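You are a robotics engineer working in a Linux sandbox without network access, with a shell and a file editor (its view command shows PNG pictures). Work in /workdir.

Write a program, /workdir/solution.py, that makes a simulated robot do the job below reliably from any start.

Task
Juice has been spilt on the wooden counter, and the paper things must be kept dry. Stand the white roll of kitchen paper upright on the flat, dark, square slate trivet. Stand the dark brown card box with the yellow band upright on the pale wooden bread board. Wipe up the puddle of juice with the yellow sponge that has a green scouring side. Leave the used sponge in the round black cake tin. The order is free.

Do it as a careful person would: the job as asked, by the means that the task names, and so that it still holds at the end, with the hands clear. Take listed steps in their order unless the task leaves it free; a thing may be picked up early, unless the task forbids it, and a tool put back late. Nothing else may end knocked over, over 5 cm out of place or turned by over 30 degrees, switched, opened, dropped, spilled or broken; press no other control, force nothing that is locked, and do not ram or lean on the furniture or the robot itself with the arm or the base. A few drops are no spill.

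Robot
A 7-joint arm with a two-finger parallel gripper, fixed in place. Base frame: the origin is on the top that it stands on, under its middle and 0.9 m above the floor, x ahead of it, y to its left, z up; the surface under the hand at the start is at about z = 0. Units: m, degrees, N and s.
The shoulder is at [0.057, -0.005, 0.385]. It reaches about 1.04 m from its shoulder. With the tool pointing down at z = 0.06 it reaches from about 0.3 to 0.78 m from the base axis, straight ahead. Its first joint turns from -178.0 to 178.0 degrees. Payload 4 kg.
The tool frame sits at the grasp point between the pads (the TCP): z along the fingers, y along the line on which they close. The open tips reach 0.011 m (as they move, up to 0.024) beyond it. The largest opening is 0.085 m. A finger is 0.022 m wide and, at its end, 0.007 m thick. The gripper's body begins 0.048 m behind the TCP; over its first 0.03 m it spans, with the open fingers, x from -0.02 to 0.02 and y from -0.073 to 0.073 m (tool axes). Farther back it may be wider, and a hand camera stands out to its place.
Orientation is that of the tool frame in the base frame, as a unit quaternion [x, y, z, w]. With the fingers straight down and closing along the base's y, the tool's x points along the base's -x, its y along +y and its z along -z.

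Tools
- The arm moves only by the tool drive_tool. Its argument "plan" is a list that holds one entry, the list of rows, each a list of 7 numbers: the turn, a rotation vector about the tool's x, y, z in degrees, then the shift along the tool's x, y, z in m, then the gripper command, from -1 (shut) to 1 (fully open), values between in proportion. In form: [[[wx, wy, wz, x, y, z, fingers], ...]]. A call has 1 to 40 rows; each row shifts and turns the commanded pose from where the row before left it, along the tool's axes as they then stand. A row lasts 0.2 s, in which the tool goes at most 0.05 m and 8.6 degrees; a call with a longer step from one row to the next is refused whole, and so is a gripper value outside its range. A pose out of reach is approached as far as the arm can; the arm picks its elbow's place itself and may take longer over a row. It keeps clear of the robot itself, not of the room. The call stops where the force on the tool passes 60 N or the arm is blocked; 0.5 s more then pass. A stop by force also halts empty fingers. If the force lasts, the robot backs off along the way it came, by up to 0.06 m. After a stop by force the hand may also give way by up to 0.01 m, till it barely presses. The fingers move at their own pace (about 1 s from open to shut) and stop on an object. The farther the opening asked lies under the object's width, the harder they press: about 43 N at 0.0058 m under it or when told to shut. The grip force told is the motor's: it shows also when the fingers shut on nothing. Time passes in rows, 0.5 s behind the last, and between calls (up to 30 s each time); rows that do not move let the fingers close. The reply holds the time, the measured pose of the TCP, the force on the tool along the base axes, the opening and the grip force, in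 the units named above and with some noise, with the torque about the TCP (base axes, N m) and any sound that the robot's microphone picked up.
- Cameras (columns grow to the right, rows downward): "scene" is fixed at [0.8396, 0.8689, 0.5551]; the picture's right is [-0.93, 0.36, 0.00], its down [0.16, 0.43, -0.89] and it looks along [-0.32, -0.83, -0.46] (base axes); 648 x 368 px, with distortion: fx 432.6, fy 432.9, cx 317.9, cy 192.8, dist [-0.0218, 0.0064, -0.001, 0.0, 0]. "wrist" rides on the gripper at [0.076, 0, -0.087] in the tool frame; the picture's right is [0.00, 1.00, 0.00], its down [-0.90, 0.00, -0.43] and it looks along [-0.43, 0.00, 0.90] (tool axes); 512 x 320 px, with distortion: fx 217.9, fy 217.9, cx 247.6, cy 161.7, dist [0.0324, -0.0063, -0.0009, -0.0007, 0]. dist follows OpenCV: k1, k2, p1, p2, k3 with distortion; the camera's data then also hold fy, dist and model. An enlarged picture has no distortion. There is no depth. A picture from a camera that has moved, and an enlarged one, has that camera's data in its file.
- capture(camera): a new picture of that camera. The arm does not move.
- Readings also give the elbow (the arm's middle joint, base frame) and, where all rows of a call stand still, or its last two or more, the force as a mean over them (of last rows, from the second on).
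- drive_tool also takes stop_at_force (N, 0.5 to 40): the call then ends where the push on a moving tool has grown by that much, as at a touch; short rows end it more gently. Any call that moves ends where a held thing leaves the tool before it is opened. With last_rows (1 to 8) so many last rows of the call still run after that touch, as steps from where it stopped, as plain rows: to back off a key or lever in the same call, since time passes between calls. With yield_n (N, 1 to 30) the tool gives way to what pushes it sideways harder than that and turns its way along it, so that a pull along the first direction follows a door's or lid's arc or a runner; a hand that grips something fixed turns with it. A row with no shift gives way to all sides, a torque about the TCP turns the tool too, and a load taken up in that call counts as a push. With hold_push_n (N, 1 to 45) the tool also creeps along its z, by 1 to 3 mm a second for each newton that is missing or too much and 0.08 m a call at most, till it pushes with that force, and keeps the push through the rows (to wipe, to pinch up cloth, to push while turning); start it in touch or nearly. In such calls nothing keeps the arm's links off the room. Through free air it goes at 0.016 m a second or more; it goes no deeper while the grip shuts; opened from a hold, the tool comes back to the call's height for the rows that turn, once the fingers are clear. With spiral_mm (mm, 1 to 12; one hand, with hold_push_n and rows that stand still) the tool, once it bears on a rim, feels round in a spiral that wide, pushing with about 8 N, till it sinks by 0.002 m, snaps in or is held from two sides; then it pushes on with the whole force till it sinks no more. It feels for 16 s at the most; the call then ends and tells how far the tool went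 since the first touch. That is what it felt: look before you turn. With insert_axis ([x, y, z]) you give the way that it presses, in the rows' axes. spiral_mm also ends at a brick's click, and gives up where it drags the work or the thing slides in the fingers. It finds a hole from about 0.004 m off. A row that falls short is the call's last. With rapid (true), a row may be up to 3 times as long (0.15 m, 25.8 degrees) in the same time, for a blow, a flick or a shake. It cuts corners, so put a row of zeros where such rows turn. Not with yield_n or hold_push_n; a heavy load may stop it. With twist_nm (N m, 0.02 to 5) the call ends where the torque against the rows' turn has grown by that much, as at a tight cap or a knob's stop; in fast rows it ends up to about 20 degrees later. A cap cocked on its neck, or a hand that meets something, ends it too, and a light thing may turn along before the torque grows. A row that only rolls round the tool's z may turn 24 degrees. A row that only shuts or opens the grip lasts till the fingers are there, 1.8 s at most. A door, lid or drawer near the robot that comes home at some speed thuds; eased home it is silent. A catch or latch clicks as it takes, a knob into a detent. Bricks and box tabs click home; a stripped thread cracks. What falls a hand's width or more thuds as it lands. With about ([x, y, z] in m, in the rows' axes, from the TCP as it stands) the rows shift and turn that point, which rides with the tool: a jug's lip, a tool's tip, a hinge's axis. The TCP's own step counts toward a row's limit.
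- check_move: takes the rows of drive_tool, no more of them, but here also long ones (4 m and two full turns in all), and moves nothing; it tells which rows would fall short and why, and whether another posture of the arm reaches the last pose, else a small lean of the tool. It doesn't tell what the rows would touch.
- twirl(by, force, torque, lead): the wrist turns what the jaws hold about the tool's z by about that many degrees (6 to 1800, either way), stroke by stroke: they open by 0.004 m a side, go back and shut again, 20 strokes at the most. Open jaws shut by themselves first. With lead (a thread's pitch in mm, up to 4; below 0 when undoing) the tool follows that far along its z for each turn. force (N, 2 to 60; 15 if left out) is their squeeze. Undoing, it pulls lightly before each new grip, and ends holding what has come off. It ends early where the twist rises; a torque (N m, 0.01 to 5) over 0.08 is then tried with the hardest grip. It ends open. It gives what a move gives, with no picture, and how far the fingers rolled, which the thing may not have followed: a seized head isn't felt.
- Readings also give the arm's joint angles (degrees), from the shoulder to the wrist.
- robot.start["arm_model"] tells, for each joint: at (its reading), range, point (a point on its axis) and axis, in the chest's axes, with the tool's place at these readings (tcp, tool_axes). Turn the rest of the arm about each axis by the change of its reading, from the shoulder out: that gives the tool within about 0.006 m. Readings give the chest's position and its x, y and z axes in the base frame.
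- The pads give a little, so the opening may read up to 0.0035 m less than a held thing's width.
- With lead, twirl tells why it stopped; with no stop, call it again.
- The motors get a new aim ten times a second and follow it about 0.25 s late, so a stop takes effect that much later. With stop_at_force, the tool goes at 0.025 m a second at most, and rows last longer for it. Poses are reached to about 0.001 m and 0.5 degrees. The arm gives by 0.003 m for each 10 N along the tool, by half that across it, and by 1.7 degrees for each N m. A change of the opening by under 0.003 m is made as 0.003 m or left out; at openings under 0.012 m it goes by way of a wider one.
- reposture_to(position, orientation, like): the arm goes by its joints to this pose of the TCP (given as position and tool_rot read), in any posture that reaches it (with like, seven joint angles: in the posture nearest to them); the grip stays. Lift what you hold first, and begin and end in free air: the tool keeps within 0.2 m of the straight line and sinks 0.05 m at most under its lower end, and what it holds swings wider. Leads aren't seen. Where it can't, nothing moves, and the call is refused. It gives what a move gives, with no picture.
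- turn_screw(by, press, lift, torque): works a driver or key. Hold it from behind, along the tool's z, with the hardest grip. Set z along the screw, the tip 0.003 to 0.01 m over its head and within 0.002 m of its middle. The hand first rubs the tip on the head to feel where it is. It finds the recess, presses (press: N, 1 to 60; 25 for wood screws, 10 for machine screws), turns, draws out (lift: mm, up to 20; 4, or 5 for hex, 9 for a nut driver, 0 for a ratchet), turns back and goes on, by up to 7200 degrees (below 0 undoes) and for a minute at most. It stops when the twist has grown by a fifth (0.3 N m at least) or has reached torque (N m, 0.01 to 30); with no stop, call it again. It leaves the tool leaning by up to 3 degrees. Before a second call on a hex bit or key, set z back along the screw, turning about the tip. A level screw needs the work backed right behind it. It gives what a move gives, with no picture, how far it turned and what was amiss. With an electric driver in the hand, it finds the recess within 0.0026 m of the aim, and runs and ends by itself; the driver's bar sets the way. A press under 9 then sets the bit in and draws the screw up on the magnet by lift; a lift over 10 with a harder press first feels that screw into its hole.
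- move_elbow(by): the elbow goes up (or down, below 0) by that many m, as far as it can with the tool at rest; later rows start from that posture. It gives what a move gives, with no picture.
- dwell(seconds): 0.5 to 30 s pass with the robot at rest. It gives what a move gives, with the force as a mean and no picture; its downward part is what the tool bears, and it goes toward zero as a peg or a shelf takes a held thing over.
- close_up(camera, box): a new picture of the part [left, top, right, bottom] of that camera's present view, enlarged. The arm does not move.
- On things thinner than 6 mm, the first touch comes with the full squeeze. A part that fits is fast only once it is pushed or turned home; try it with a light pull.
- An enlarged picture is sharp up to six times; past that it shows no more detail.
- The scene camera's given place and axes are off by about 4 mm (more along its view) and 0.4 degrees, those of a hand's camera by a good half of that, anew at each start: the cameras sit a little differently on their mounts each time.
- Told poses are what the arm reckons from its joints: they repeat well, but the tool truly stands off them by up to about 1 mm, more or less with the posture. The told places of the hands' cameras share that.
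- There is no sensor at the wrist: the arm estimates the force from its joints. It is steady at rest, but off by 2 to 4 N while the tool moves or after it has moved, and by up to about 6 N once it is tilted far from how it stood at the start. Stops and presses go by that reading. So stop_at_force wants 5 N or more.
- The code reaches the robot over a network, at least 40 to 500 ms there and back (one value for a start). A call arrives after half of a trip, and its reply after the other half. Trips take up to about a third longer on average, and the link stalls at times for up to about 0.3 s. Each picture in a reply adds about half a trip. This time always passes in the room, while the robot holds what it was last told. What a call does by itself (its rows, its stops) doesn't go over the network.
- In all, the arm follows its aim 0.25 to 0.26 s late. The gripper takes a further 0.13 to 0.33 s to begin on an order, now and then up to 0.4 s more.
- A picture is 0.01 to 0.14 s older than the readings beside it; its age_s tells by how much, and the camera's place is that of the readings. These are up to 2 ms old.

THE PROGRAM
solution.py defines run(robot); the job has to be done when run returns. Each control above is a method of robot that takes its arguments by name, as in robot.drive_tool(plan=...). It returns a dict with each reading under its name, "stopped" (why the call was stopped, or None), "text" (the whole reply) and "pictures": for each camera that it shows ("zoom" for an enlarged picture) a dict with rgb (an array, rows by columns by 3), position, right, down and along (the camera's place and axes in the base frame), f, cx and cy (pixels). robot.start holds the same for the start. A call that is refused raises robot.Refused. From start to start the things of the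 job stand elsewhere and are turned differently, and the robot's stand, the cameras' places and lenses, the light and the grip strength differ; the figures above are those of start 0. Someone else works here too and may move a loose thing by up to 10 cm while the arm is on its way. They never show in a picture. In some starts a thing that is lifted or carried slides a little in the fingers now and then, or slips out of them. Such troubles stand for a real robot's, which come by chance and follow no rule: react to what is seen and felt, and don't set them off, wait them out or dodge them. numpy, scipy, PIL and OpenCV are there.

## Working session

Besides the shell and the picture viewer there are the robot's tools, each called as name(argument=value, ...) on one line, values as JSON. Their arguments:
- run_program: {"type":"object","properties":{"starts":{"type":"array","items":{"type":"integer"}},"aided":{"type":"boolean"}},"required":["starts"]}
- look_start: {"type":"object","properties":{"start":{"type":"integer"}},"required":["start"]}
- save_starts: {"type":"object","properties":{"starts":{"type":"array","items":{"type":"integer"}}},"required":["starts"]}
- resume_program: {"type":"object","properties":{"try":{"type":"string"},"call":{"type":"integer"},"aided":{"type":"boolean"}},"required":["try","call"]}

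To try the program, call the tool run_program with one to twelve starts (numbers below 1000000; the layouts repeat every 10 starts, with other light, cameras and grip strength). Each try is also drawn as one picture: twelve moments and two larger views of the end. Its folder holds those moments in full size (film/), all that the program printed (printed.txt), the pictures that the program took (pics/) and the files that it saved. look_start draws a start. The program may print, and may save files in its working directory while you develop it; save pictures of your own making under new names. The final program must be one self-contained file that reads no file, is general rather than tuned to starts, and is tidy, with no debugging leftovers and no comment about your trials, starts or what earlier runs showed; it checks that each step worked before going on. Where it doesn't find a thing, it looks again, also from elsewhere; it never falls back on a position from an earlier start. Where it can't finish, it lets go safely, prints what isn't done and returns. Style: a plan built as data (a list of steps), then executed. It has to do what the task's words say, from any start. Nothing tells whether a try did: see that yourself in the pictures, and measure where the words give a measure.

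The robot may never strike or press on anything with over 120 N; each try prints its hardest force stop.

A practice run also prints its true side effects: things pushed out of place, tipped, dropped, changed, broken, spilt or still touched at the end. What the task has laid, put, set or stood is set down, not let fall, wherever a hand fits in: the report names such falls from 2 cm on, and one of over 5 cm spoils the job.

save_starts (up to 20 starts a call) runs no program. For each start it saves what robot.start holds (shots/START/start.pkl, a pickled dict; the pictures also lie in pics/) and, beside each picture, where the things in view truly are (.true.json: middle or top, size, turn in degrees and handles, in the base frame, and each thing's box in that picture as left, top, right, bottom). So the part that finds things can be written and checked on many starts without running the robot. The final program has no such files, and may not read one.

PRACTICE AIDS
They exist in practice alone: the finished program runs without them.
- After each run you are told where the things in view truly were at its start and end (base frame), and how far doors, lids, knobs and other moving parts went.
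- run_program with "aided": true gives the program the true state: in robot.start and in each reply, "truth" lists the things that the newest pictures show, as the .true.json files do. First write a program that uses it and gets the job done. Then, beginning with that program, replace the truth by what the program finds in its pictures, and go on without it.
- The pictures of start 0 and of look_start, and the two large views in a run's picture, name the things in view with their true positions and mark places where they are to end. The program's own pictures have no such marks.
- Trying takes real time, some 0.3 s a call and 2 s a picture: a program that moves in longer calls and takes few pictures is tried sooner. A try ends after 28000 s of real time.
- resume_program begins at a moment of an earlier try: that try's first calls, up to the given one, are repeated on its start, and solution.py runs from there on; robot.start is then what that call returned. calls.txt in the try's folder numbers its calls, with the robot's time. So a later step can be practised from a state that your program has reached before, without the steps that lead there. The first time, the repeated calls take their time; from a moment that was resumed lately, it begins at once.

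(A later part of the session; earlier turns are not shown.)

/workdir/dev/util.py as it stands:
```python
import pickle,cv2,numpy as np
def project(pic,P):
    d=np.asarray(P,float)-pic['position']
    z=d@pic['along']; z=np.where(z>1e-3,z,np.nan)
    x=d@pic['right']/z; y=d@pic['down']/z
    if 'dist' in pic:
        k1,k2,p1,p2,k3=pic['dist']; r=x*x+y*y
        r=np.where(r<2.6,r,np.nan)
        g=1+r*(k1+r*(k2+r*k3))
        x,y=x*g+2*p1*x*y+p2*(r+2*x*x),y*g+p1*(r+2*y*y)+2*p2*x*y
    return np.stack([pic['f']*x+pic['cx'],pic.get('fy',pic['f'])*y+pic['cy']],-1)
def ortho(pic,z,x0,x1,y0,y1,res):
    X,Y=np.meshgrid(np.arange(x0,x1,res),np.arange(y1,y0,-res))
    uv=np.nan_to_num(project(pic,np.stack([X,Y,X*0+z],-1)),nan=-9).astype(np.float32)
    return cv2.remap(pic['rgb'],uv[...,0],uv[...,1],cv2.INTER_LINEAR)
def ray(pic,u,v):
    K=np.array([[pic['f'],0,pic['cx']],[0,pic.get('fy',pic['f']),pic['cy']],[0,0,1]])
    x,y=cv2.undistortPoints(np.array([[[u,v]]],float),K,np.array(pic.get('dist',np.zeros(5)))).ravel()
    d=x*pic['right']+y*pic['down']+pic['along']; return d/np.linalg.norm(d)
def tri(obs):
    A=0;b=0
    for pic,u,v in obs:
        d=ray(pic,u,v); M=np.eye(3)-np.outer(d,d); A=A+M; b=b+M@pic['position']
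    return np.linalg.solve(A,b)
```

View /workdir/dev/a.png

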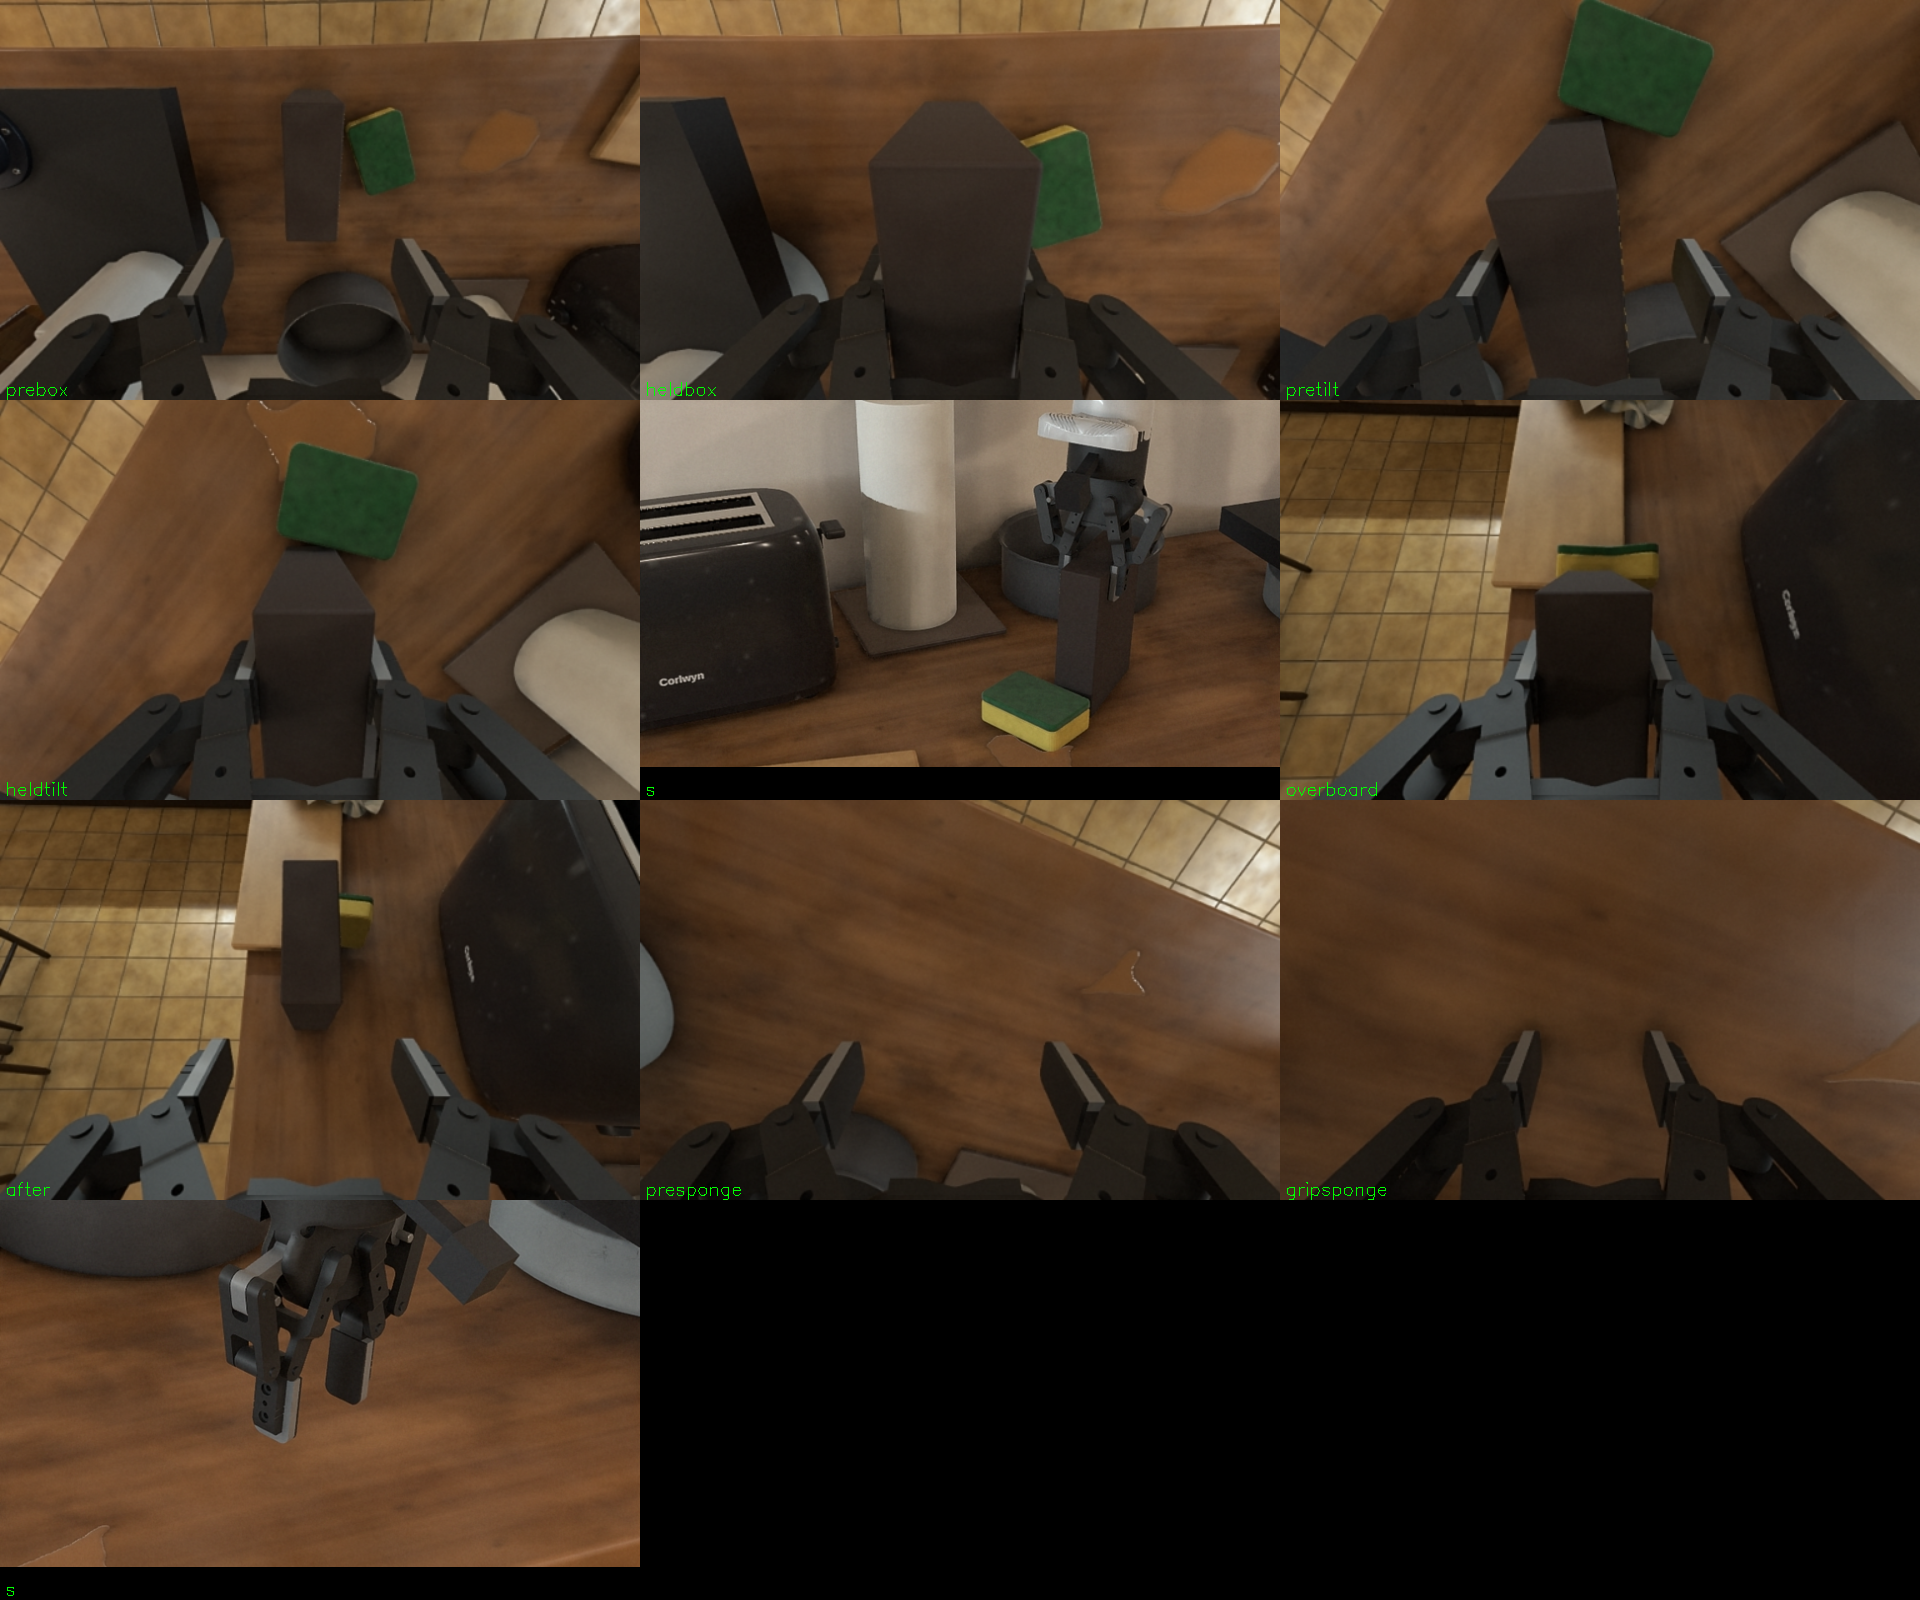

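```bash
cd /workdir; cat > dev/kin.py <<'E'
import pickle,numpy as np,sys
from scipy.spatial.transform import Rotation as Rot
class Kin:
    def __init__(s,start):
        m=start['arm_model']; c=np.array(start['chest position']); A=np.array(start['chest axes'])
        s.at=np.radians(m['at']); s.pt=c+np.array(m['point'])@A; s.ax=np.array(m['axis'])@A; s.ax/=np.linalg.norm(s.ax,axis=1)[:,None]
        s.tcp=c+np.array(m['tcp'])@A; s.R=(np.array(m['tool_axes'])@A).T
    def fk(s,q):
        R=np.eye(3);t=np.zeros(3);P=[];Ax=[]
        Ms=Rot.from_rotvec(s.ax*(q-s.at)[:,None]).as_matrix()
        for M,p,a in zip(Ms,s.pt,s.ax):
            P.append(R@p+t);Ax.append(R@a); t=t+R@(p-M@p); R=R@M
        return np.array(P),np.array(Ax),R@s.tcp+t,R@s.R
    def ik(s,q,p,R,lam=0.02):
        for _ in range(30):
            P,A,t,T=s.fk(q); e=np.r_[p-t,Rot.from_matrix(R@T.T).as_rotvec()*0.3]
            if np.abs(e).max()<2e-4: break
            J=np.vstack([np.cross(A,t-P).T,A.T*0.3])
            q=q+J.T@np.linalg.solve(J@J.T+lam**2*np.eye(6),e)
        return q
if __name__=='__main__':
    np.set_printoptions(precision=1,suppress=True,linewidth=150)
    for run,st in [('003_start0',0),('003_start7',7),('003_start8',8),('003_start5',5)]:
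        D=pickle.load(open(f'runs/{run}/survey.pkl','rb')); K=Kin(D['start'])
        V=[v['st'] for v in D['views']]
        print(run, np.round(K.fk(np.zeros(7))[0],4).tolist(),np.round(K.fk(np.zeros(7))[1],2).tolist(),np.round(K.fk(np.zeros(7))[3],2).tolist())
        for a,b in zip(V[1:],V[2:]):
            q=np.radians(a['joint angles']); p0=np.array(a['position']);p1=np.array(b['position']);R0=Rot.from_quat(a['tool_rot']);R1=Rot.from_quat(b['tool_rot'])
            for t in np.linspace(0,1,15): q=K.ik(q,p0+t*(p1-p0),(R0*Rot.from_rotvec(t*(R0.inv()*R1).as_rotvec())).as_matrix())
            print(np.degrees(q),np.array(b['joint angles']),(K.fk(np.radians(b['joint angles']))[2]-p1)*1000)
E
python3 dev/kin.py
```

```text
003_start0 [[0.0601, 0.0001, 0.2565], [0.0601, -0.0052, 0.3848], [0.0601, -0.0116, 0.5952], [0.0601, -0.0052, 0.8056], [0.0602, 0.0011, 1.014], [0.0602, 0.0012, 1.1199], [0.0602, 0.0014, 1.2873]] [[0.0, 0.0, 1.0], [0.0, 1.0, 0.0], [-0.0, 0.0, -1.0], [0.0, 1.0, 0.0], [-0.0, 0.0, -1.0], [0.0, 1.0, 0.0], [-0.0, 0.0, -1.0]] [[-1.0, -0.0, 0.0], [0.0, -1.0, -0.0], [0.0, -0.0, 1.0]]
[-38.2  24.3 -34.   66.6   5.3  93.9  97. ] [-38.8  24.5 -35.1  66.7   5.8  93.9  96.7] [-0.3 -0.1 -0.3]
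[-17.1  36.4 -33.6  52.1  12.4  72.2  81.6] [-16.8  36.3 -32.8  52.1  11.7  72.1  82. ] [ 0.2  0.4 -0.2]
[  0.7  24.  -32.7  66.2  13.1  92.8  59.6] [  1.   23.9 -32.   66.3  12.8  92.7  59.9] [-0.1 -0.  -0.4]
[-10.7  -6.4 -31.6 103.3  -3.5  81.8  69.6] [ -9.9  -6.3 -31.1 103.3  -3.4  81.9  69.4] [-0.4  0.2 -0.2]
003_start7 [[0.06, 0.0002, 0.2565], [0.06, -0.0052, 0.3848], [0.06, -0.0116, 0.5952], [0.0599, -0.0052, 0.8057], [0.06, 0.0012, 1.0141], [0.06, 0.0013, 1.1201], [0.06, 0.0015, 1.2875]] [[0.0, 0.0, 1.0], [0.0, 1.0, 0.0], [-0.0, 0.0, -1.0], [0.0, 1.0, 0.0], [0.0, -0.0, -1.0], [0.0, 1.0, 0.0], [0.0, 0.0, -1.0]] [[-1.0, -0.0, -0.0], [0.0, -1.0, -0.0], [-0.0, -0.0, 1.0]]
[-26.3  26.9   5.4  58.2  -9.5  99.1 120.3] [-25.2  26.9   7.3  58.3 -10.2  99.2 120.8] [ 0.  -0.  -0.3]
[-11.5  35.1   3.9  49.3 -18.   76.2 105.1] [-12.3  35.1   2.2  49.1 -16.9  76.1 104.6] [ 0.3 -0.8  0.5]
[ 9.9 18.   3.2 71.2 -0.7 90.8 83.3] [10.5 18.   4.2 71.3 -1.1 90.7 83.7] [ 0.2 -0.2 -0.7]
[  9.3 -10.    3.9 107.5   0.6  82.3  84.3] [  8.6 -10.    3.3 107.4   0.5  82.4  84.4] [-0.2  0.4  0.1]
003_start8 [[0.06, 0.0001, 0.2566], [0.06, -0.0053, 0.3849], [0.06, -0.0116, 0.5953], [0.06, -0.0052, 0.8057], [0.06, 0.0011, 1.0141], [0.06, 0.0013, 1.12], [0.0599, 0.0014, 1.2875]] [[0.0, 0.0, 1.0], [-0.0, 1.0, 0.0], [-0.0, 0.0, -1.0], [-0.0, 1.0, 0.0], [0.0, 0.0, -1.0], [-0.0, 1.0, 0.0], [0.0, 0.0, -1.0]] [[-1.0, 0.0, -0.0], [-0.0, -1.0, -0.0], [-0.0, -0.0, 1.0]]
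[29.8 21.7 -7.5 66.9 -5.4 93.1 98. ] [31.1 21.6 -5.4 66.9 -6.2 93.2 98.6] [ 0.   0.2 -0.3]
[46.1 36.2 -5.8 47.2 -4.7 73.  85.2] [46.1 36.2 -5.6 47.2 -4.8 73.  85.3] [ 0.6 -0.4 -0.3]
[68.  27.9 -4.8 56.4  2.2 95.6 62.8] [67.  28.  -6.9 56.4  3.2 95.6 62.1] [ 0.2  0.2 -0.1]
[ 69.3   0.3 -10.6  98.3   0.2  81.   55. ] [ 69.7   0.3 -10.2  98.2   0.1  81.   55.1] [-0.2  0.5  0.6]
003_start5 [[0.0601, 0.0, 0.2566], [0.0601, -0.0054, 0.3849], [0.0601, -0.0117, 0.5953], [0.0601, -0.0054, 0.8057], [0.06, 0.001, 1.0142], [0.0601, 0.0012, 1.12], [0.06, 0.0013, 1.2874]] [[0.0, 0.0, 1.0], [0.0, 1.0, 0.0], [0.0, 0.0, -1.0], [-0.0, 1.0, -0.0], [0.0, -0.0, -1.0], [0.0, 1.0, 0.0], [-0.0, -0.0, -1.0]] [[-1.0, -0.0, 0.0], [0.0, -1.0, 0.0], [0.0, 0.0, 1.0]]
[-132.4  -38.8 -109.6   56.6  -42.5  111.2  140.2] [-132.4  -38.7 -109.6   56.6  -42.5  111.2  140.1] [ 0.1 -0.2  0.4]
[-125.4  -45.7 -115.2   44.4  -63.2   91.9  118.5] [-125.4  -46.  -114.2   44.2  -64.1   92.4  118.5] [ 0.2 -0.4 -0.4]
[-88.3 -36.9 -99.6  65.2 -37.7 103.9 110.9] [ -88.5  -36.5 -100.5   65.2  -37.1  103.6  110.4] [-0.1 -0.2 -0.1]
[-80.  -32.3 -96.1  75.6 -32.8  99.1 112.2] [-80.  -32.3 -96.1  75.5 -32.7  99.1 112.2] [ 0.1 -0.1  0.1]
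```

save_starts(starts=[20,21,22,23,24,25,26,27,28,29,30,31,32,33,34,35,36,37,38,39])

```text
shots/20: start.pkl, pics/000_scene.true.json, pics/000_wrist.true.json
shots/21: start.pkl, pics/000_scene.true.json, pics/000_wrist.true.json
shots/22: start.pkl, pics/000_scene.true.json, pics/000_wrist.true.json
shots/23: start.pkl, pics/000_scene.true.json, pics/000_wrist.true.json
shots/24: start.pkl, pics/000_scene.true.json, pics/000_wrist.true.json
shots/25: start.pkl, pics/000_scene.true.json, pics/000_wrist.true.json
shots/26: start.pkl, pics/000_scene.true.json, pics/000_wrist.true.json
shots/27: start.pkl, pics/000_scene.true.json, pics/000_wrist.true.json
shots/28: start.pkl, pics/000_scene.true.json, pics/000_wrist.true.json
shots/29: start.pkl, pics/000_scene.true.json, pics/000_wrist.true.json
shots/30: start.pkl, pics/000_scene.true.json, pics/000_wrist.true.json
shots/31: start.pkl, pics/000_scene.true.json, pics/000_wrist.true.json
shots/32: start.pkl, pics/000_scene.true.json, pics/000_wrist.true.json
shots/33: start.pkl, pics/000_scene.true.json, pics/000_wrist.true.json
shots/34: start.pkl, pics/000_scene.true.json, pics/000_wrist.true.json
shots/35: start.pkl, pics/000_scene.true.json, pics/000_wrist.true.json
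shots/36: start.pkl, pics/000_scene.true.json, pics/000_wrist.true.json
shots/37: start.pkl, pics/000_scene.true.json, pics/000_wrist.true.json
shots/38: start.pkl, pics/000_scene.true.json, pics/000_wrist.true.json
shots/39: start.pkl, pics/000_scene.true.json, pics/000_wrist.true.json
```

```bash
cd /workdir; cat > dev/truth.py <<'E'
import json,pickle,numpy as np,cv2
from util import *
NAMES={'kitchen roll':'roll','trivet':'trivet','chicory box':'box','bread board':'board','sponge':'sponge','cake tin':'tin'}
def conv(things):
    o={}
    for t in things:
        if t['name'] in NAMES:
            yaw=t.get('yaw')
            if 'corners' in t:
                c=np.array(t['corners'])[:,:2]; e=[c[1]-c[0],c[2]-c[1]]; e=max(e,key=np.linalg.norm); yaw=np.degrees(np.arctan2(e[1],e[0]))
            o[NAMES[t['name']]]=(t['centre'][0],t['centre'][1],yaw,t['centre'][2],t.get('tilt',0))
    return o
def layout(l):
    T={}
    for s in range(l%10,40,10):
        for c in ['scene','wrist']:
            T.update(conv(json.load(open(f'/workdir/shots/{s}/pics/000_{c}.true.json'))['things']))
    return T
# wall angle, distance of the wall from the origin
WALL={0:(0,.279),1:(0,.379),2:(45,.379),3:(0,.379),4:(0,.279),5:(45,.379),6:(0,.329),7:(0,.379),8:(45,.279),9:(0,.329)}
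E
cat > dev/col.py <<'E'
import sys; sys.path.insert(0,'dev')
from truth import *
np.set_printoptions(precision=2,suppress=True,linewidth=170)
SZ=dict(roll=(.11,.11,.27),trivet=(.17,.17,.008),box=(.115,.045,.16),board=(.3,.15,.014),sponge=(.09,.06,.032),tin=(.21,.21,.075))
def verts(n,p,grow=0):
    a,b,h=SZ[n]; a=a/2+grow;b=b/2+grow
    if n in('roll','tin'): t=np.linspace(0,6.28,24); o=np.c_[a*np.cos(t),a*np.sin(t)]
    else:
        o=np.array([[a,b],[-a,b],[-a,-b],[a,-b]]); y=np.radians(p[2]); o=o@np.array([[np.cos(y),np.sin(y)],[-np.sin(y),np.cos(y)]])
    o=o+p[:2]
    return np.vstack([np.c_[o,np.zeros(len(o))],np.c_[o,np.full(len(o),h+grow)]])
def mask(pic,P):
    uv=project(pic,P); uv=uv[np.isfinite(uv).all(1)]; m=np.zeros(pic['rgb'].shape[:2],np.uint8)
    if len(uv)>2: cv2.fillConvexPoly(m,cv2.convexHull(uv.astype(np.int32)),1)
    return m>0
def feats(rgb):
    l=np.log(cv2.GaussianBlur(rgb.astype(np.float32),(0,0),1)+4)
    return np.stack([l.mean(-1),l[...,0]-l[...,1],l[...,1]-l[...,2]],-1)
if __name__=='__main__':
  for cam in ['wrist','scene']:
   for s in range(0,40,1 if cam=='wrist' else 3):
    pic=pickle.load(open(f'shots/{s}/start.pkl','rb'))['pictures'][cam]; T=layout(s); F=feats(pic['rgb'])
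    H,W=F.shape[:2]; ok=np.ones((H,W),bool)
    if cam=='wrist': ok[185:]=0
    big={n:mask(pic,verts(n,T[n],0.01)) for n in T}
    out={}
    for n in T:
        m=mask(pic,verts(n,T[n],-0.006))&ok
        for k in T:
            if k!=n and SZ[k][2]>SZ[n][2]: m&=~big[k]
        if n=='sponge': m&=mask(pic,verts(n,T[n],-0.006)[4:]+[0,0,.006])
        if m.sum()>100: out[n]=np.median(F[m],0)
    th,d=WALL[s%10]; c,sn=np.cos(np.radians(th)),np.sin(np.radians(th))
    U,V=np.meshgrid(np.arange(0.2,.8,.01),np.arange(0.03,.5,.01))
    def samp(P):
        uv=project(pic,P); uv=uv[np.isfinite(uv).all(1)].astype(int); uv=uv[(uv[:,0]>=0)&(uv[:,0]<W)&(uv[:,1]>=0)&(uv[:,1]<H)]
        m=np.zeros((H,W),bool); m[uv[:,1],uv[:,0]]=1; m&=ok
        for k in big: m&=~big[k]
        return np.median(F[m],0) if m.sum()>20 else np.full(3,np.nan)
    U=U.ravel();V=V.ravel()
    wood=samp(np.c_[c*U-sn*(V-d),sn*U+c*(V-d),0*U]); wall=samp(np.c_[c*U+sn*d,sn*U-c*d,V*.5]); floor=samp(np.c_[c*U-sn*(V*.5+.56-d),sn*U+c*(V*.5+.56-d),0*U])
    print(cam[0],s,'wood',wood,'wall',wall-wood,'floor',floor-wood,' '.join(f'{n[:3]} {out[n]-wood}' for n in sorted(out)))
E
python3 dev/col.py
```

```text
w 0 wood [4.01 0.39 0.5 ] wall [ 0.47 -0.27 -0.32] floor [ 0.45 -0.15 -0.  ] boa [ 0.6  -0.13 -0.09] rol [ 0.85 -0.31 -0.34] spo [-0.4  -0.95  0.07] tin [-0.53 -0.28 -0.33] tri [-0.2  -0.17 -0.26]
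w 1 wood [4.1  0.38 0.44] wall [nan nan nan] floor [ 0.43 -0.14  0.01] box [-0.6  -0.13 -0.25] rol [ 0.81 -0.29 -0.3 ] spo [-0.34 -0.92  0.08] tri [-0.29 -0.15 -0.21]
w 2 wood [3.95 0.38 0.45] wall [ 0.97 -0.28 -0.31] floor [nan nan nan] box [-0.17 -0.13 -0.23] rol [ 0.9  -0.29 -0.31] spo [-0.01 -0.78  0.  ] tin [-0.49 -0.27 -0.3 ]
w 3 wood [3.99 0.41 0.47] wall [ 0.74 -0.26 -0.29] floor [ 0.5  -0.15  0.01] box [-0.25 -0.19 -0.3 ] rol [ 0.96 -0.3  -0.32] tri [ 0.03 -0.17 -0.25]
w 4 wood [4.11 0.33 0.42] wall [nan nan nan] floor [ 0.45 -0.15  0.01] box [-0.38 -0.19 -0.28] rol [ 0.83 -0.3  -0.31] spo [-0.28 -0.93  0.07] tin [-0.69 -0.29 -0.32] tri [-0.28 -0.17 -0.24]
w 5 wood [4.07 0.39 0.41] wall [ 0.65 -0.24 -0.22] floor [nan nan nan] box [-1.09 -0.07 -0.16] rol [ 0.71 -0.26 -0.26] tin [-0.8  -0.23 -0.22]
w 6 wood [4.15 0.39 0.45] wall [nan nan nan] floor [ 0.49 -0.15 -0.01] rol [ 0.81 -0.3  -0.33] spo [-0.3  -0.9   0.04] tin [-0.58 -0.25 -0.31] tri [-0.29 -0.18 -0.24]
w 7 wood [4.19 0.46 0.51] wall [nan nan nan] floor [ 0.44 -0.15 -0.01] box [-0.53 -0.19 -0.34] spo [-0.22 -0.81  0.01] tin [-0.67 -0.22 -0.26] tri [-0.3  -0.14 -0.22]
w 8 wood [3.87 0.38 0.46] wall [ 1.02 -0.31 -0.34] floor [ 0.81 -0.19 -0.03] boa [ 1.08 -0.27 -0.29] box [-0.7 -0.2 -0.3] rol [ 1.04 -0.32 -0.33] tin [-0.38 -0.3  -0.33] tri [ 0.07 -0.2  -0.27]
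w 9 wood [4.   0.38 0.43] wall [ 0.91 -0.25 -0.27] floor [ 0.21 -0.13  0.05] spo [ 0.04 -0.73 -0.02] tin [-0.6  -0.25 -0.26]
w 10 wood [4.12 0.4  0.47] wall [ 0.17 -0.25 -0.29] floor [ 0.49 -0.15  0.  ] rol [ 0.87 -0.3  -0.32] spo [-0.41 -0.93  0.08] tin [-0.57 -0.26 -0.31] tri [-0.27 -0.17 -0.24]
w 11 wood [3.96 0.38 0.45] wall [ 0.86 -0.27 -0.31] floor [ 0.45 -0.14  0.02] box [-0.39 -0.15 -0.26] rol [ 0.92 -0.29 -0.32] spo [-0.14 -0.89  0.06] tin [-0.51 -0.25 -0.28] tri [-0.08 -0.17 -0.24]
w 12 wood [3.93 0.39 0.46] wall [ 0.93 -0.3  -0.34] floor [nan nan nan] boa [ 0.78 -0.18 -0.18] rol [ 0.95 -0.31 -0.34] spo [-0.19 -0.93  0.06] tin [-0.42 -0.29 -0.33] tri [-0.   -0.19 -0.28]
w 13 wood [3.87 0.41 0.47] wall [ 0.87 -0.28 -0.32] floor [ 0.54 -0.15  0.01] box [-0.17 -0.19 -0.3 ] rol [ 0.91 -0.3  -0.33] tin [-0.44 -0.26 -0.3 ] tri [-0.01 -0.17 -0.25]
w 14 wood [4.27 0.39 0.48] wall [ 0.38 -0.26 -0.3 ] floor [ 0.35 -0.14  0.01] rol [ 0.78 -0.3  -0.33] spo [-0.31 -0.89  0.05] tin [-0.61 -0.27 -0.32] tri [-0.33 -0.16 -0.23]
w 15 wood [3.94 0.45 0.49] wall [nan nan nan] floor [ 0.7  -0.17 -0.02] spo [-0.2  -0.89  0.06] tin [-0.58 -0.08 -0.11]
w 16 wood [4.24 0.39 0.46] wall [nan nan nan] floor [ 0.47 -0.15  0.01] box [-0.5  -0.16 -0.31] spo [-0.24 -0.85  0.02] tin [-0.64 -0.24 -0.28]
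w 17 wood [4.15 0.35 0.42] wall [ 0.79 -0.27 -0.3 ] floor [ 0.19 -0.13  0.06] box [-0.93 -0.15 -0.26] spo [-0.32 -0.86  0.09] tin [-0.76 -0.25 -0.27]
w 18 wood [3.83 0.43 0.51] wall [ 0.99 -0.31 -0.35] floor [nan nan nan] boa [ 0.99 -0.24 -0.26] box [-0.24 -0.2  -0.33] rol [ 0.93 -0.32 -0.35] tin [-0.41 -0.29 -0.34] tri [ 0.12 -0.21 -0.3 ]
w 19 wood [4.25 0.42 0.49] wall [nan nan nan] floor [ 0.53 -0.15  0.01] box [-0.77 -0.11 -0.22] spo [-0.17 -0.89  0.06] tin [-0.43 -0.27 -0.3 ]
w 20 wood [4.15 0.34 0.41] wall [nan nan nan] floor [ 0.5  -0.15  0.  ] box [-0.35 -0.22 -0.31] rol [ 0.65 -0.27 -0.28] spo [-0.36 -0.89  0.04] tri [ 0.76 -0.28 -0.29]
w 21 wood [3.93 0.37 0.42] wall [ 1.08 -0.28 -0.31] floor [ 0.4  -0.14  0.05] box [-0.7  -0.11 -0.23] rol [-0.54 -0.13 -0.23] spo [-0.   -0.78  0.  ] tin [-0.53 -0.25 -0.27] tri [-0.36 -0.06 -0.11]
w 22 wood [4.03 0.45 0.5 ] wall [nan nan nan] floor [ 0.68 -0.2  -0.05] box [-0.4  -0.17 -0.29] spo [-0.22 -0.91  0.05] tin [-0.55 -0.28 -0.31]
w 23 wood [4.08 0.4  0.47] wall [nan nan nan] floor [ 0.51 -0.15 -0.  ] box [-0.55 -0.13 -0.25] rol [-0.31 -0.19 -0.31] spo [-0.26 -0.83  0.04]
w 24 wood [4.04 0.38 0.45] wall [nan nan nan] floor [ 0.47 -0.14 -0.  ] box [-0.36 -0.18 -0.26] rol [ 0.85 -0.3  -0.31] spo [-0.33 -0.93  0.08] tin [-0.67 -0.28 -0.32] tri [-0.31 -0.17 -0.23]
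w 25 wood [3.96 0.41 0.43] wall [nan nan nan] floor [ 0.63 -0.15 -0.01] spo [-0.18 -0.89  0.06]
w 26 wood [4.12 0.4  0.46] wall [ 0.52 -0.27 -0.3 ] floor [ 0.28 -0.14  0.02] rol [ 0.75 -0.3  -0.33] spo [-0.36 -0.93  0.07] tin [-0.65 -0.28 -0.32] tri [-0.17 -0.19 -0.26]
w 27 wood [3.7  0.49 0.55] wall [ 1.08 -0.31 -0.36] floor [ 0.38 -0.17  0.  ] box [-0.78 -0.12 -0.28] tin [-0.65 -0.17 -0.25]
w 28 wood [3.89 0.4  0.47] wall [ 1.   -0.3  -0.34] floor [ 0.75 -0.18 -0.04] boa [ 0.9  -0.21 -0.22] box [-0.29 -0.2  -0.3 ] rol [ 1.01 -0.31 -0.33] tin [-0.4  -0.29 -0.33] tri [ 0.03 -0.19 -0.27]
w 29 wood [4.08 0.36 0.44] wall [ 0.6  -0.27 -0.32] floor [ 0.3  -0.14  0.03] box [-0.52 -0.17 -0.29] rol [ 0.68 -0.29 -0.32] spo [-0.14 -0.81  0.02] tin [-0.66 -0.26 -0.28] tri [-0.19 -0.16 -0.23]
w 30 wood [3.95 0.43 0.51] wall [ 0.6  -0.28 -0.34] floor [ 0.55 -0.15 -0.01] boa [ 0.62 -0.13 -0.09] rol [ 0.86 -0.31 -0.34] spo [-0.33 -0.93  0.08] tin [-0.51 -0.27 -0.33] tri [-0.12 -0.18 -0.27]
w 31 wood [4.12 0.39 0.45] wall [ 0.72 -0.26 -0.29] floor [ 0.41 -0.14  0.02] box [-0.45 -0.14 -0.25] rol [ 0.86 -0.3  -0.31] spo [-0.22 -0.89  0.07] tin [-0.52 -0.25 -0.28] tri [-0.15 -0.18 -0.24]
w 32 wood [4.2  0.4  0.44] wall [nan nan nan] floor [ 0.63 -0.18 -0.03] box [-0.33 -0.17 -0.3 ] tin [-0.44 -0.27 -0.32]
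w 33 wood [4.14 0.41 0.45] wall [ 0.57 -0.26 -0.27] floor [ 0.61 -0.15  0.01] box [-0.26 -0.18 -0.3 ] rol [ 0.91 -0.29 -0.31] spo [-0.16 -0.83  0.06] tin [-0.36 -0.28 -0.32] tri [-0.02 -0.17 -0.23]
w 34 wood [4.13 0.42 0.45] wall [nan nan nan] floor [ 0.49 -0.15 -0.01] box [ 0.1  -0.22 -0.2 ] rol [ 0.82 -0.3  -0.31] spo [-0.3  -0.92  0.07] tin [-0.34 -0.27 -0.36] tri [-0.22 -0.18 -0.26]
w 35 wood [3.97 0.42 0.49] wall [ 0.7  -0.27 -0.31] floor [nan nan nan] boa [ 0.67 -0.19 -0.18] box [-0.5  -0.17 -0.29] rol [ 0.84 -0.31 -0.35] tin [-0.6  -0.28 -0.32] tri [-0.08 -0.18 -0.26]
w 36 wood [4.24 0.4  0.47] wall [nan nan nan] floor [ 0.48 -0.15 -0.  ] rol [ 0.8  -0.3  -0.32] spo [-0.3  -0.88  0.04] tin [-0.62 -0.24 -0.29] tri [-0.1  -0.19 -0.27]
w 37 wood [4.22 0.41 0.46] wall [nan nan nan] floor [ 0.43 -0.14 -0.  ] box [-0.51 -0.18 -0.32] spo [-0.23 -0.83  0.02] tin [-0.6  -0.21 -0.25] tri [-0.15 -0.19 -0.27]
w 38 wood [3.93 0.36 0.43] wall [ 1.   -0.29 -0.33] floor [nan nan nan] box [-1.32 -0.08 -0.24] rol [ 0.77 -0.31 -0.33] tin [-0.51 -0.28 -0.31] tri [-0.03 -0.17 -0.24]
w 39 wood [4.13 0.47 0.53] wall [ 0.66 -0.27 -0.31] floor [ 0.32 -0.15  0.02] box [-0.54 -0.16 -0.28] rol [ 0.65 -0.29 -0.33] spo [-0.16 -0.81  0.02] tin [-0.66 -0.24 -0.27] tri [-0.2  -0.16 -0.23]
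s 0 wood [3.8  0.37 0.43] wall [ 1.04 -0.28 -0.32] floor [ 0.54 -0.09  0.03] boa [ 0.73 -0.09  0.02] box [-0.17 -0.15 -0.23] rol [ 1.24 -0.32 -0.34] spo [ 0.12 -0.64 -0.08] tin [-0.33 -0.25 -0.28] tri [-0.02 -0.14 -0.19]
s 3 wood [3.81 0.4  0.47] wall [ 0.97 -0.3  -0.35] floor [ 0.56 -0.16 -0.05] boa [ 0.63 -0.12 -0.04] box [-0.53 -0.11 -0.24] rol [ 0.97 -0.29 -0.32] spo [-0.04 -0.7  -0.04] tin [-0.38 -0.28 -0.35] tri [-0.1  -0.15 -0.22]
s 6 wood [3.74 0.39 0.46] wall [ 0.87 -0.3  -0.35] floor [ 0.37 -0.12 -0.  ] boa [ 0.51 -0.12 -0.02] box [-0.53 -0.19 -0.35] rol [ 1.04 -0.35 -0.39] spo [ 0.03 -0.66 -0.12] tin [-0.62 -0.26 -0.32] tri [-0.24 -0.16 -0.24]
s 9 wood [4.06 0.38 0.41] wall [ 0.82 -0.28 -0.31] floor [ 0.28 -0.09  0.02] boa [ 0.47 -0.1   0.02] box [-0.17 -0.17 -0.08] rol [ 1.04 -0.36 -0.37] spo [ 0.07 -0.58 -0.11] tin [-0.36 -0.3  -0.35] tri [-0.26 -0.15 -0.21]
s 12 wood [3.86 0.37 0.44] wall [ 0.84 -0.29 -0.33] floor [ 0.45 -0.1   0.03] boa [ 0.48 -0.12 -0.01] box [-0.51 -0.23 -0.36] rol [ 1.1  -0.39 -0.41] spo [-0.04 -0.63 -0.11] tin [-0.42 -0.31 -0.38] tri [-0.51 -0.24 -0.34]
s 15 wood [4.27 0.28 0.33] wall [ 0.51 -0.21 -0.19] floor [ 0.22 -0.01  0.17] boa [ 0.29 -0.05  0.06] box [-1.08 -0.11 -0.16] rol [ 0.69 -0.3  -0.26] tin [-0.85 -0.22 -0.23] tri [-0.57 -0.19 -0.18]
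s 18 wood [3.77 0.38 0.48] wall [ 0.92 -0.29 -0.34] floor [ 0.41 -0.1   0.02] boa [ 0.67 -0.11 -0.  ] box [-0.34 -0.17 -0.31] rol [ 1.12 -0.34 -0.37] spo [ 0.01 -0.62 -0.08] tin [-0.47 -0.28 -0.34] tri [-0.09 -0.15 -0.22]
s 21 wood [3.94 0.39 0.45] wall [ 0.88 -0.29 -0.34] floor [ 0.49 -0.17 -0.06] boa [ 0.57 -0.13 -0.07] box [-0.72 -0.13 -0.27] rol [ 0.88 -0.29 -0.33] spo [-0.07 -0.71 -0.08] tin [-0.61 -0.26 -0.33]
s 24 wood [3.76 0.38 0.43] wall [ 0.87 -0.28 -0.32] floor [ 0.42 -0.09  0.04] boa [ 0.6  -0.1   0.02] box [-0.14 -0.18 -0.25] rol [ 1.08 -0.34 -0.35] spo [ 0.14 -0.61 -0.09] tin [-0.65 -0.26 -0.29] tri [-0.14 -0.15 -0.2 ]
s 27 wood [3.81 0.39 0.46] wall [ 0.87 -0.29 -0.34] floor [ 0.27 -0.11  0.  ] boa [ 0.52 -0.12 -0.02] box [-0.25 -0.23 -0.28] rol [ 1.06 -0.37 -0.4 ] spo [ 0.06 -0.63 -0.12] tin [-0.53 -0.27 -0.32] tri [-0.21 -0.16 -0.24]
s 30 wood [3.87 0.22 0.18] wall [ 0.86 -0.1  -0.06] floor [0.5  0.1  0.25] boa [0.77 0.05 0.17] box [ 0.35 -0.06  0.06] rol [ 1.1  -0.19 -0.14] tin [-0.58 -0.12 -0.09] tri [-0.12 -0.09 -0.06]
s 33 wood [3.77 0.37 0.44] wall [ 1.01 -0.29 -0.33] floor [ 0.5  -0.14 -0.02] boa [ 0.66 -0.12 -0.03] box [-0.48 -0.1  -0.23] rol [ 1.   -0.28 -0.31] spo [ 0.05 -0.62 -0.07] tin [-0.28 -0.28 -0.33]
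s 36 wood [3.92 0.39 0.45] wall [ 0.81 -0.29 -0.32] floor [ 0.51 -0.17 -0.05] boa [ 0.51 -0.11 -0.02] box [-0.49 -0.15 -0.27] rol [ 0.82 -0.27 -0.29] spo [ 0.03 -0.62 -0.12] tin [-0.59 -0.25 -0.28] tri [-0.14 -0.17 -0.22]
s 39 wood [4.04 0.41 0.43] wall [ 0.72 -0.27 -0.3 ] floor [ 0.23 -0.08  0.04] boa [ 0.48 -0.09  0.04] box [-0.36 -0.15 -0.06] rol [ 0.99 -0.36 -0.36] spo [ 0.04 -0.56 -0.08] tin [-0.38 -0.28 -0.33] tri [-0.37 -0.14 -0.19]
```

```bash
cd /workdir; cat > dev/wall.py <<'E'
import sys; sys.path.insert(0,'dev')
from truth import *
from col import feats
import time
def find_wall(pics):
    step=0.01
    X,Y=np.meshgrid(np.arange(-0.4,1.3,step),np.arange(-1.2,1.2,step)); P=np.c_[X.ravel(),Y.ravel(),np.zeros(X.size)]
    sets=[]
    for pic in pics:
        F=feats(pic['rgb']); H,W=F.shape[:2]; uv=np.nan_to_num(project(pic,P),nan=-9).round().astype(int)
        ok=(uv[:,0]>=0)&(uv[:,0]<W)&(uv[:,1]>=0)&(uv[:,1]<H); f=F[uv[ok,1],uv[ok,0]]; p=P[ok,:2]
        s=f[:,1]+f[:,2]
        sets.append((p[(s>0.58)&(f[:,1]>0.2)&(f[:,0]>3.2)],p[(s<0.45)&(f[:,0]>4.0)]))
    best=(-1e9,)
    for ang in np.arange(0,360,1.0):
        n=np.array([np.cos(np.radians(ang)),np.sin(np.radians(ang))]); t=np.array([n[1],-n[0]])
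        sc=0
        for wood,pale in sets:
            def grid(p):
                i=np.clip(((p@n+0.9)/step).astype(int),0,90); j=np.clip(((p@t+1.5)/0.05).astype(int),0,59)
                return np.cumsum(np.bincount(i*60+j,minlength=91*60).reshape(91,60),0)/5
            w,q=grid(wood),grid(pale); i=np.arange(25,76)
            sc=sc+(np.minimum((w[i+4]-w[i])/4,(q[i]-q[i-4])/4)).sum(1)-0.1*w[i].sum(1)
        k=np.argmax(sc)
        if sc[k]>best[0]: best=(sc[k],ang,0.9-(i[k]+1)*step)
    return best
if __name__=='__main__':
  for s in range(40):
    d=pickle.load(open(f'shots/{s}/start.pkl','rb')); t=time.time()
    b=find_wall(list(d['pictures'].values()))
    print(s,'%.1f'%b[0],b[1]-90-WALL[s%10][0],'%.3f'%(b[2]-WALL[s%10][1]),'%.1fs'%(time.time()-t))
E
python3 dev/wall.py
```

```text
0 8.4 1.0 0.011 0.1s
1 2.8 -1.0 -0.019 0.1s
2 14.2 -1.0 -0.009 0.2s
3 7.8 0.0 -0.009 0.1s
4 5.2 -2.0 -0.029 0.1s
5 16.3 -1.0 -0.009 0.2s
6 2.2 -1.0 0.011 0.1s
7 3.5 0.0 -0.009 0.1s
8 12.6 -78.0 -0.069 0.1s
9 10.5 0.0 -0.009 0.1s
10 15.4 0.0 0.001 0.2s
11 8.1 -1.0 -0.009 0.1s
12 13.8 -1.0 -0.009 0.2s
13 0.0 -90.0 0.261 0.1s
14 6.9 -1.0 -0.009 0.1s
15 9.7 -2.0 -0.029 0.1s
16 1.4 -1.0 0.011 0.1s
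17 7.1 2.0 0.021 0.1s
18 17.5 0.0 0.001 0.2s
19 3.9 1.0 0.011 0.2s
20 11.4 0.0 -0.009 0.1s
21 11.2 2.0 0.021 0.1s
22 7.9 0.0 -0.009 0.2s
23 1.6 -4.0 -0.039 0.1s
24 2.2 9.0 0.181 0.1s
25 1.9 -108.0 0.051 0.2s
26 7.7 0.0 -0.009 0.1s
27 10.3 -1.0 -0.009 0.1s
28 8.1 -83.0 0.011 0.1s
29 7.7 0.0 -0.009 0.1s
30 12.2 0.0 0.011 0.1s
31 12.1 0.0 -0.009 0.1s
32 4.7 0.0 -0.009 0.2s
33 7.4 0.0 -0.009 0.1s
34 4.8 0.0 -0.009 0.1s
35 6.7 0.0 -0.009 0.2s
36 1.8 -37.0 -0.169 0.1s
37 2.3 0.0 0.011 0.1s
38 9.9 -1.0 -0.019 0.2s
39 3.0 255.0 0.091 0.1s
```

```bash
cd /workdir; cat > dev/wall.py <<'E'
import sys; sys.path.insert(0,'dev')
from truth import *
from col import feats
import time
def find_wall(pics,wts):
    step=0.01
    X,Y=np.meshgrid(np.arange(-0.2,1.2,step),np.arange(-1.1,1.1,step)); P=np.c_[X.ravel(),Y.ravel(),np.zeros(X.size)]
    P=P[np.hypot(P[:,0],P[:,1])<1.15]
    wood=np.zeros(len(P));pale=wood*0;floor=wood*0
    for pic,w in zip(pics,wts):
        F=feats(pic['rgb']); H,W=F.shape[:2]; uv=np.nan_to_num(project(pic,P),nan=-9).round().astype(int)
        ok=(uv[:,0]>=0)&(uv[:,0]<W)&(uv[:,1]>=0)&(uv[:,1]<H); L,a,b=F[uv[ok,1],uv[ok,0]].T
        warm=(a+b>0.55)&(L>3.3)
        wood[ok]+=w*(warm&(a>0.72*b)); floor[ok]+=w*(warm&(a<0.62*b)&(a>0)); pale[ok]+=w*((a+b<0.45)&(L>4.2))
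    best=(-1e9,)
    for ang in np.arange(0,360,1.0):
        n=np.array([np.cos(np.radians(ang)),np.sin(np.radians(ang))])
        i=np.round((P[:,:2]@n+1.2)/step).astype(int)
        behind=np.cumsum(np.bincount(i,pale-3*wood-3*floor,241)); ahead=np.cumsum(np.bincount(i,floor-wood,241)[::-1])[::-1]
        k=50+np.argmax(behind[50:105]); j=130+np.argmax(ahead[130:190])
        if behind[k]+ahead[j]>best[0]: best=(behind[k]+ahead[j],ang,1.2-(k+.5)*step,(j-.5)*step-1.2)
    return best
if __name__=='__main__':
  for s in range(40):
    d=pickle.load(open(f'shots/{s}/start.pkl','rb')); t=time.time(); o=''
    for w in [(1,1),(0,1),(1,0)]:
        b=find_wall(list(d['pictures'].values()),w)
        o+='| %6.0f %5.0f %6.3f %.3f'%(b[0],b[1]-90-WALL[s%10][0],b[2]-WALL[s%10][1],b[3]+b[2])
    print('%2d'%s,o,'%.1fs'%(time.time()-t))
E
python3 dev/wall.py
```

```text
 0 |  10530    -2 -0.024 0.560|   2885    -2 -0.024 0.520|   7850     0 -0.014 0.560 0.3s
 1 |   8371     0 -0.014 0.560|   2530    -1 -0.214 0.330|   6292    -1 -0.014 0.570 0.3s
 2 |  17048    -2 -0.014 0.560|   3941     0 -0.004 0.470|  13158    -2 -0.014 0.560 0.3s
 3 |  10168     0 -0.004 0.570|   2819     0 -0.004 0.530|   7487     1 -0.004 0.560 0.3s
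 4 |  10395    -4 -0.074 0.530|   2196     3 -0.124 0.380|   8483    -4 -0.064 0.550 0.3s
 5 |  18436    -1 -0.004 0.550|   5268     0 -0.004 0.510|  13177    -1 -0.004 0.550 0.3s
 6 |   9508     0 -0.074 0.490|   3392    -1 -0.144 0.400|   6386     0  0.006 0.570 0.3s
 7 |  11412     0  0.006 0.590|   1716     2 -0.144 0.420|   9919     0  0.026 0.610 0.2s
 8 |   9267    -1  0.006 0.630|   3704     0  0.006 0.530|   5792    -6 -0.004 0.700 0.3s
 9 |   8353     0 -0.004 0.720|   2506     0 -0.004 0.520|   6300     1 -0.014 0.700 0.2s
10 |  16091     0  0.006 0.530|   2492     2 -0.124 0.390|  13780     0  0.006 0.530 0.3s
11 |   8960     1  0.016 0.580|   3518     0 -0.004 0.530|   5710     0  0.016 0.600 0.2s
12 |  16076    -1 -0.004 0.550|   2984     0 -0.004 0.530|  13238    -2 -0.204 0.360 0.2s
13 |   8680     0  0.006 0.580|   3413     0  0.006 0.540|   5403     0  0.016 0.590 0.3s
14 |  10142    -1 -0.004 0.550|   2454     5 -0.124 0.350|   7797     0  0.006 0.570 0.3s
15 |  13836    -1 -0.004 0.540|   1811    -1 -0.004 0.560|  12097    -1 -0.004 0.470 0.2s
16 |   8792    -2 -0.014 0.560|   2612     0 -0.104 0.440|   6389     0  0.006 0.590 0.3s
17 |   8685     5  0.066 0.550|   2746     0 -0.004 0.520|   6278     0  0.116 0.690 0.3s
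18 |  14282    -2 -0.014 0.540|   1817     0 -0.004 0.530|  12520    -5 -0.024 0.560 0.2s
19 |  13747    -1 -0.014 0.540|   3731    -1 -0.014 0.530|  10095     0 -0.004 0.560 0.2s
20 |   9311     0 -0.004 0.540|   2245     3 -0.124 0.390|   7175     0 -0.004 0.450 0.3s
21 |   9384     2  0.026 0.550|   3491     0 -0.004 0.520|   6075     0  0.016 0.580 0.2s
22 |  12911    -4 -0.044 0.560|   2228    -1 -0.014 0.530|  10846    -4 -0.054 0.570 0.2s
23 |   9675     0 -0.014 0.580|   3196     1 -0.224 0.310|   6795    -1 -0.024 0.590 0.3s
24 |   8478     0  0.096 0.680|   2846     3 -0.124 0.380|   6273     0  0.096 0.680 0.2s
25 |  10486    -2 -0.004 0.610|   2392    -1  0.006 0.570|   8607     0 -0.014 0.940 0.2s
26 |   9246     0 -0.004 0.570|   2768    14 -0.114 0.310|   6750     1 -0.004 0.850 0.2s
27 |  10139     0  0.006 0.570|   3154     0  0.006 0.540|   7154     0  0.016 0.590 0.2s
28 |   8474     1  0.016 0.610|   3941     1  0.006 0.520|   5074   -20  0.076 0.880 0.2s
29 |  11691    -1 -0.014 0.540|   2481     0  0.006 0.530|   9410     0 -0.174 0.380 0.2s
30 |   6107     0  0.016 0.540|   3592     1  0.016 0.530|   2727     0  0.016 0.980 0.2s
31 |  10551    -1 -0.014 0.520|   3392     0 -0.004 0.530|   7241    -8 -0.014 0.530 0.2s
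32 |  12011    -2 -0.014 0.580|   1845     0  0.016 0.560|  10316    -1 -0.014 0.570 0.2s
33 |  10981    -1 -0.014 0.550|   3595     0 -0.004 0.530|   7667     0 -0.014 0.580 0.2s
34 |  10392     0  0.006 0.570|   2359     0 -0.124 0.420|   8390     0  0.036 0.610 0.2s
35 |  13943    -3 -0.034 0.590|   3330     0 -0.004 0.530|  10697    -3 -0.034 0.590 0.2s
36 |   8354     5  0.016 0.510|   2678     2 -0.124 0.390|   5946     2  0.016 0.560 0.2s
37 |  10766     0  0.026 0.580|   3224     0 -0.154 0.380|   7910     0  0.026 0.590 0.2s
38 |  17164    -2 -0.014 0.590|   4520    -1 -0.004 0.490|  12746    -1 -0.034 0.560 0.2s
39 |   5446     1  0.026 1.040|   2541     2  0.036 0.550|   3729     0  0.016 1.030 0.2s
```

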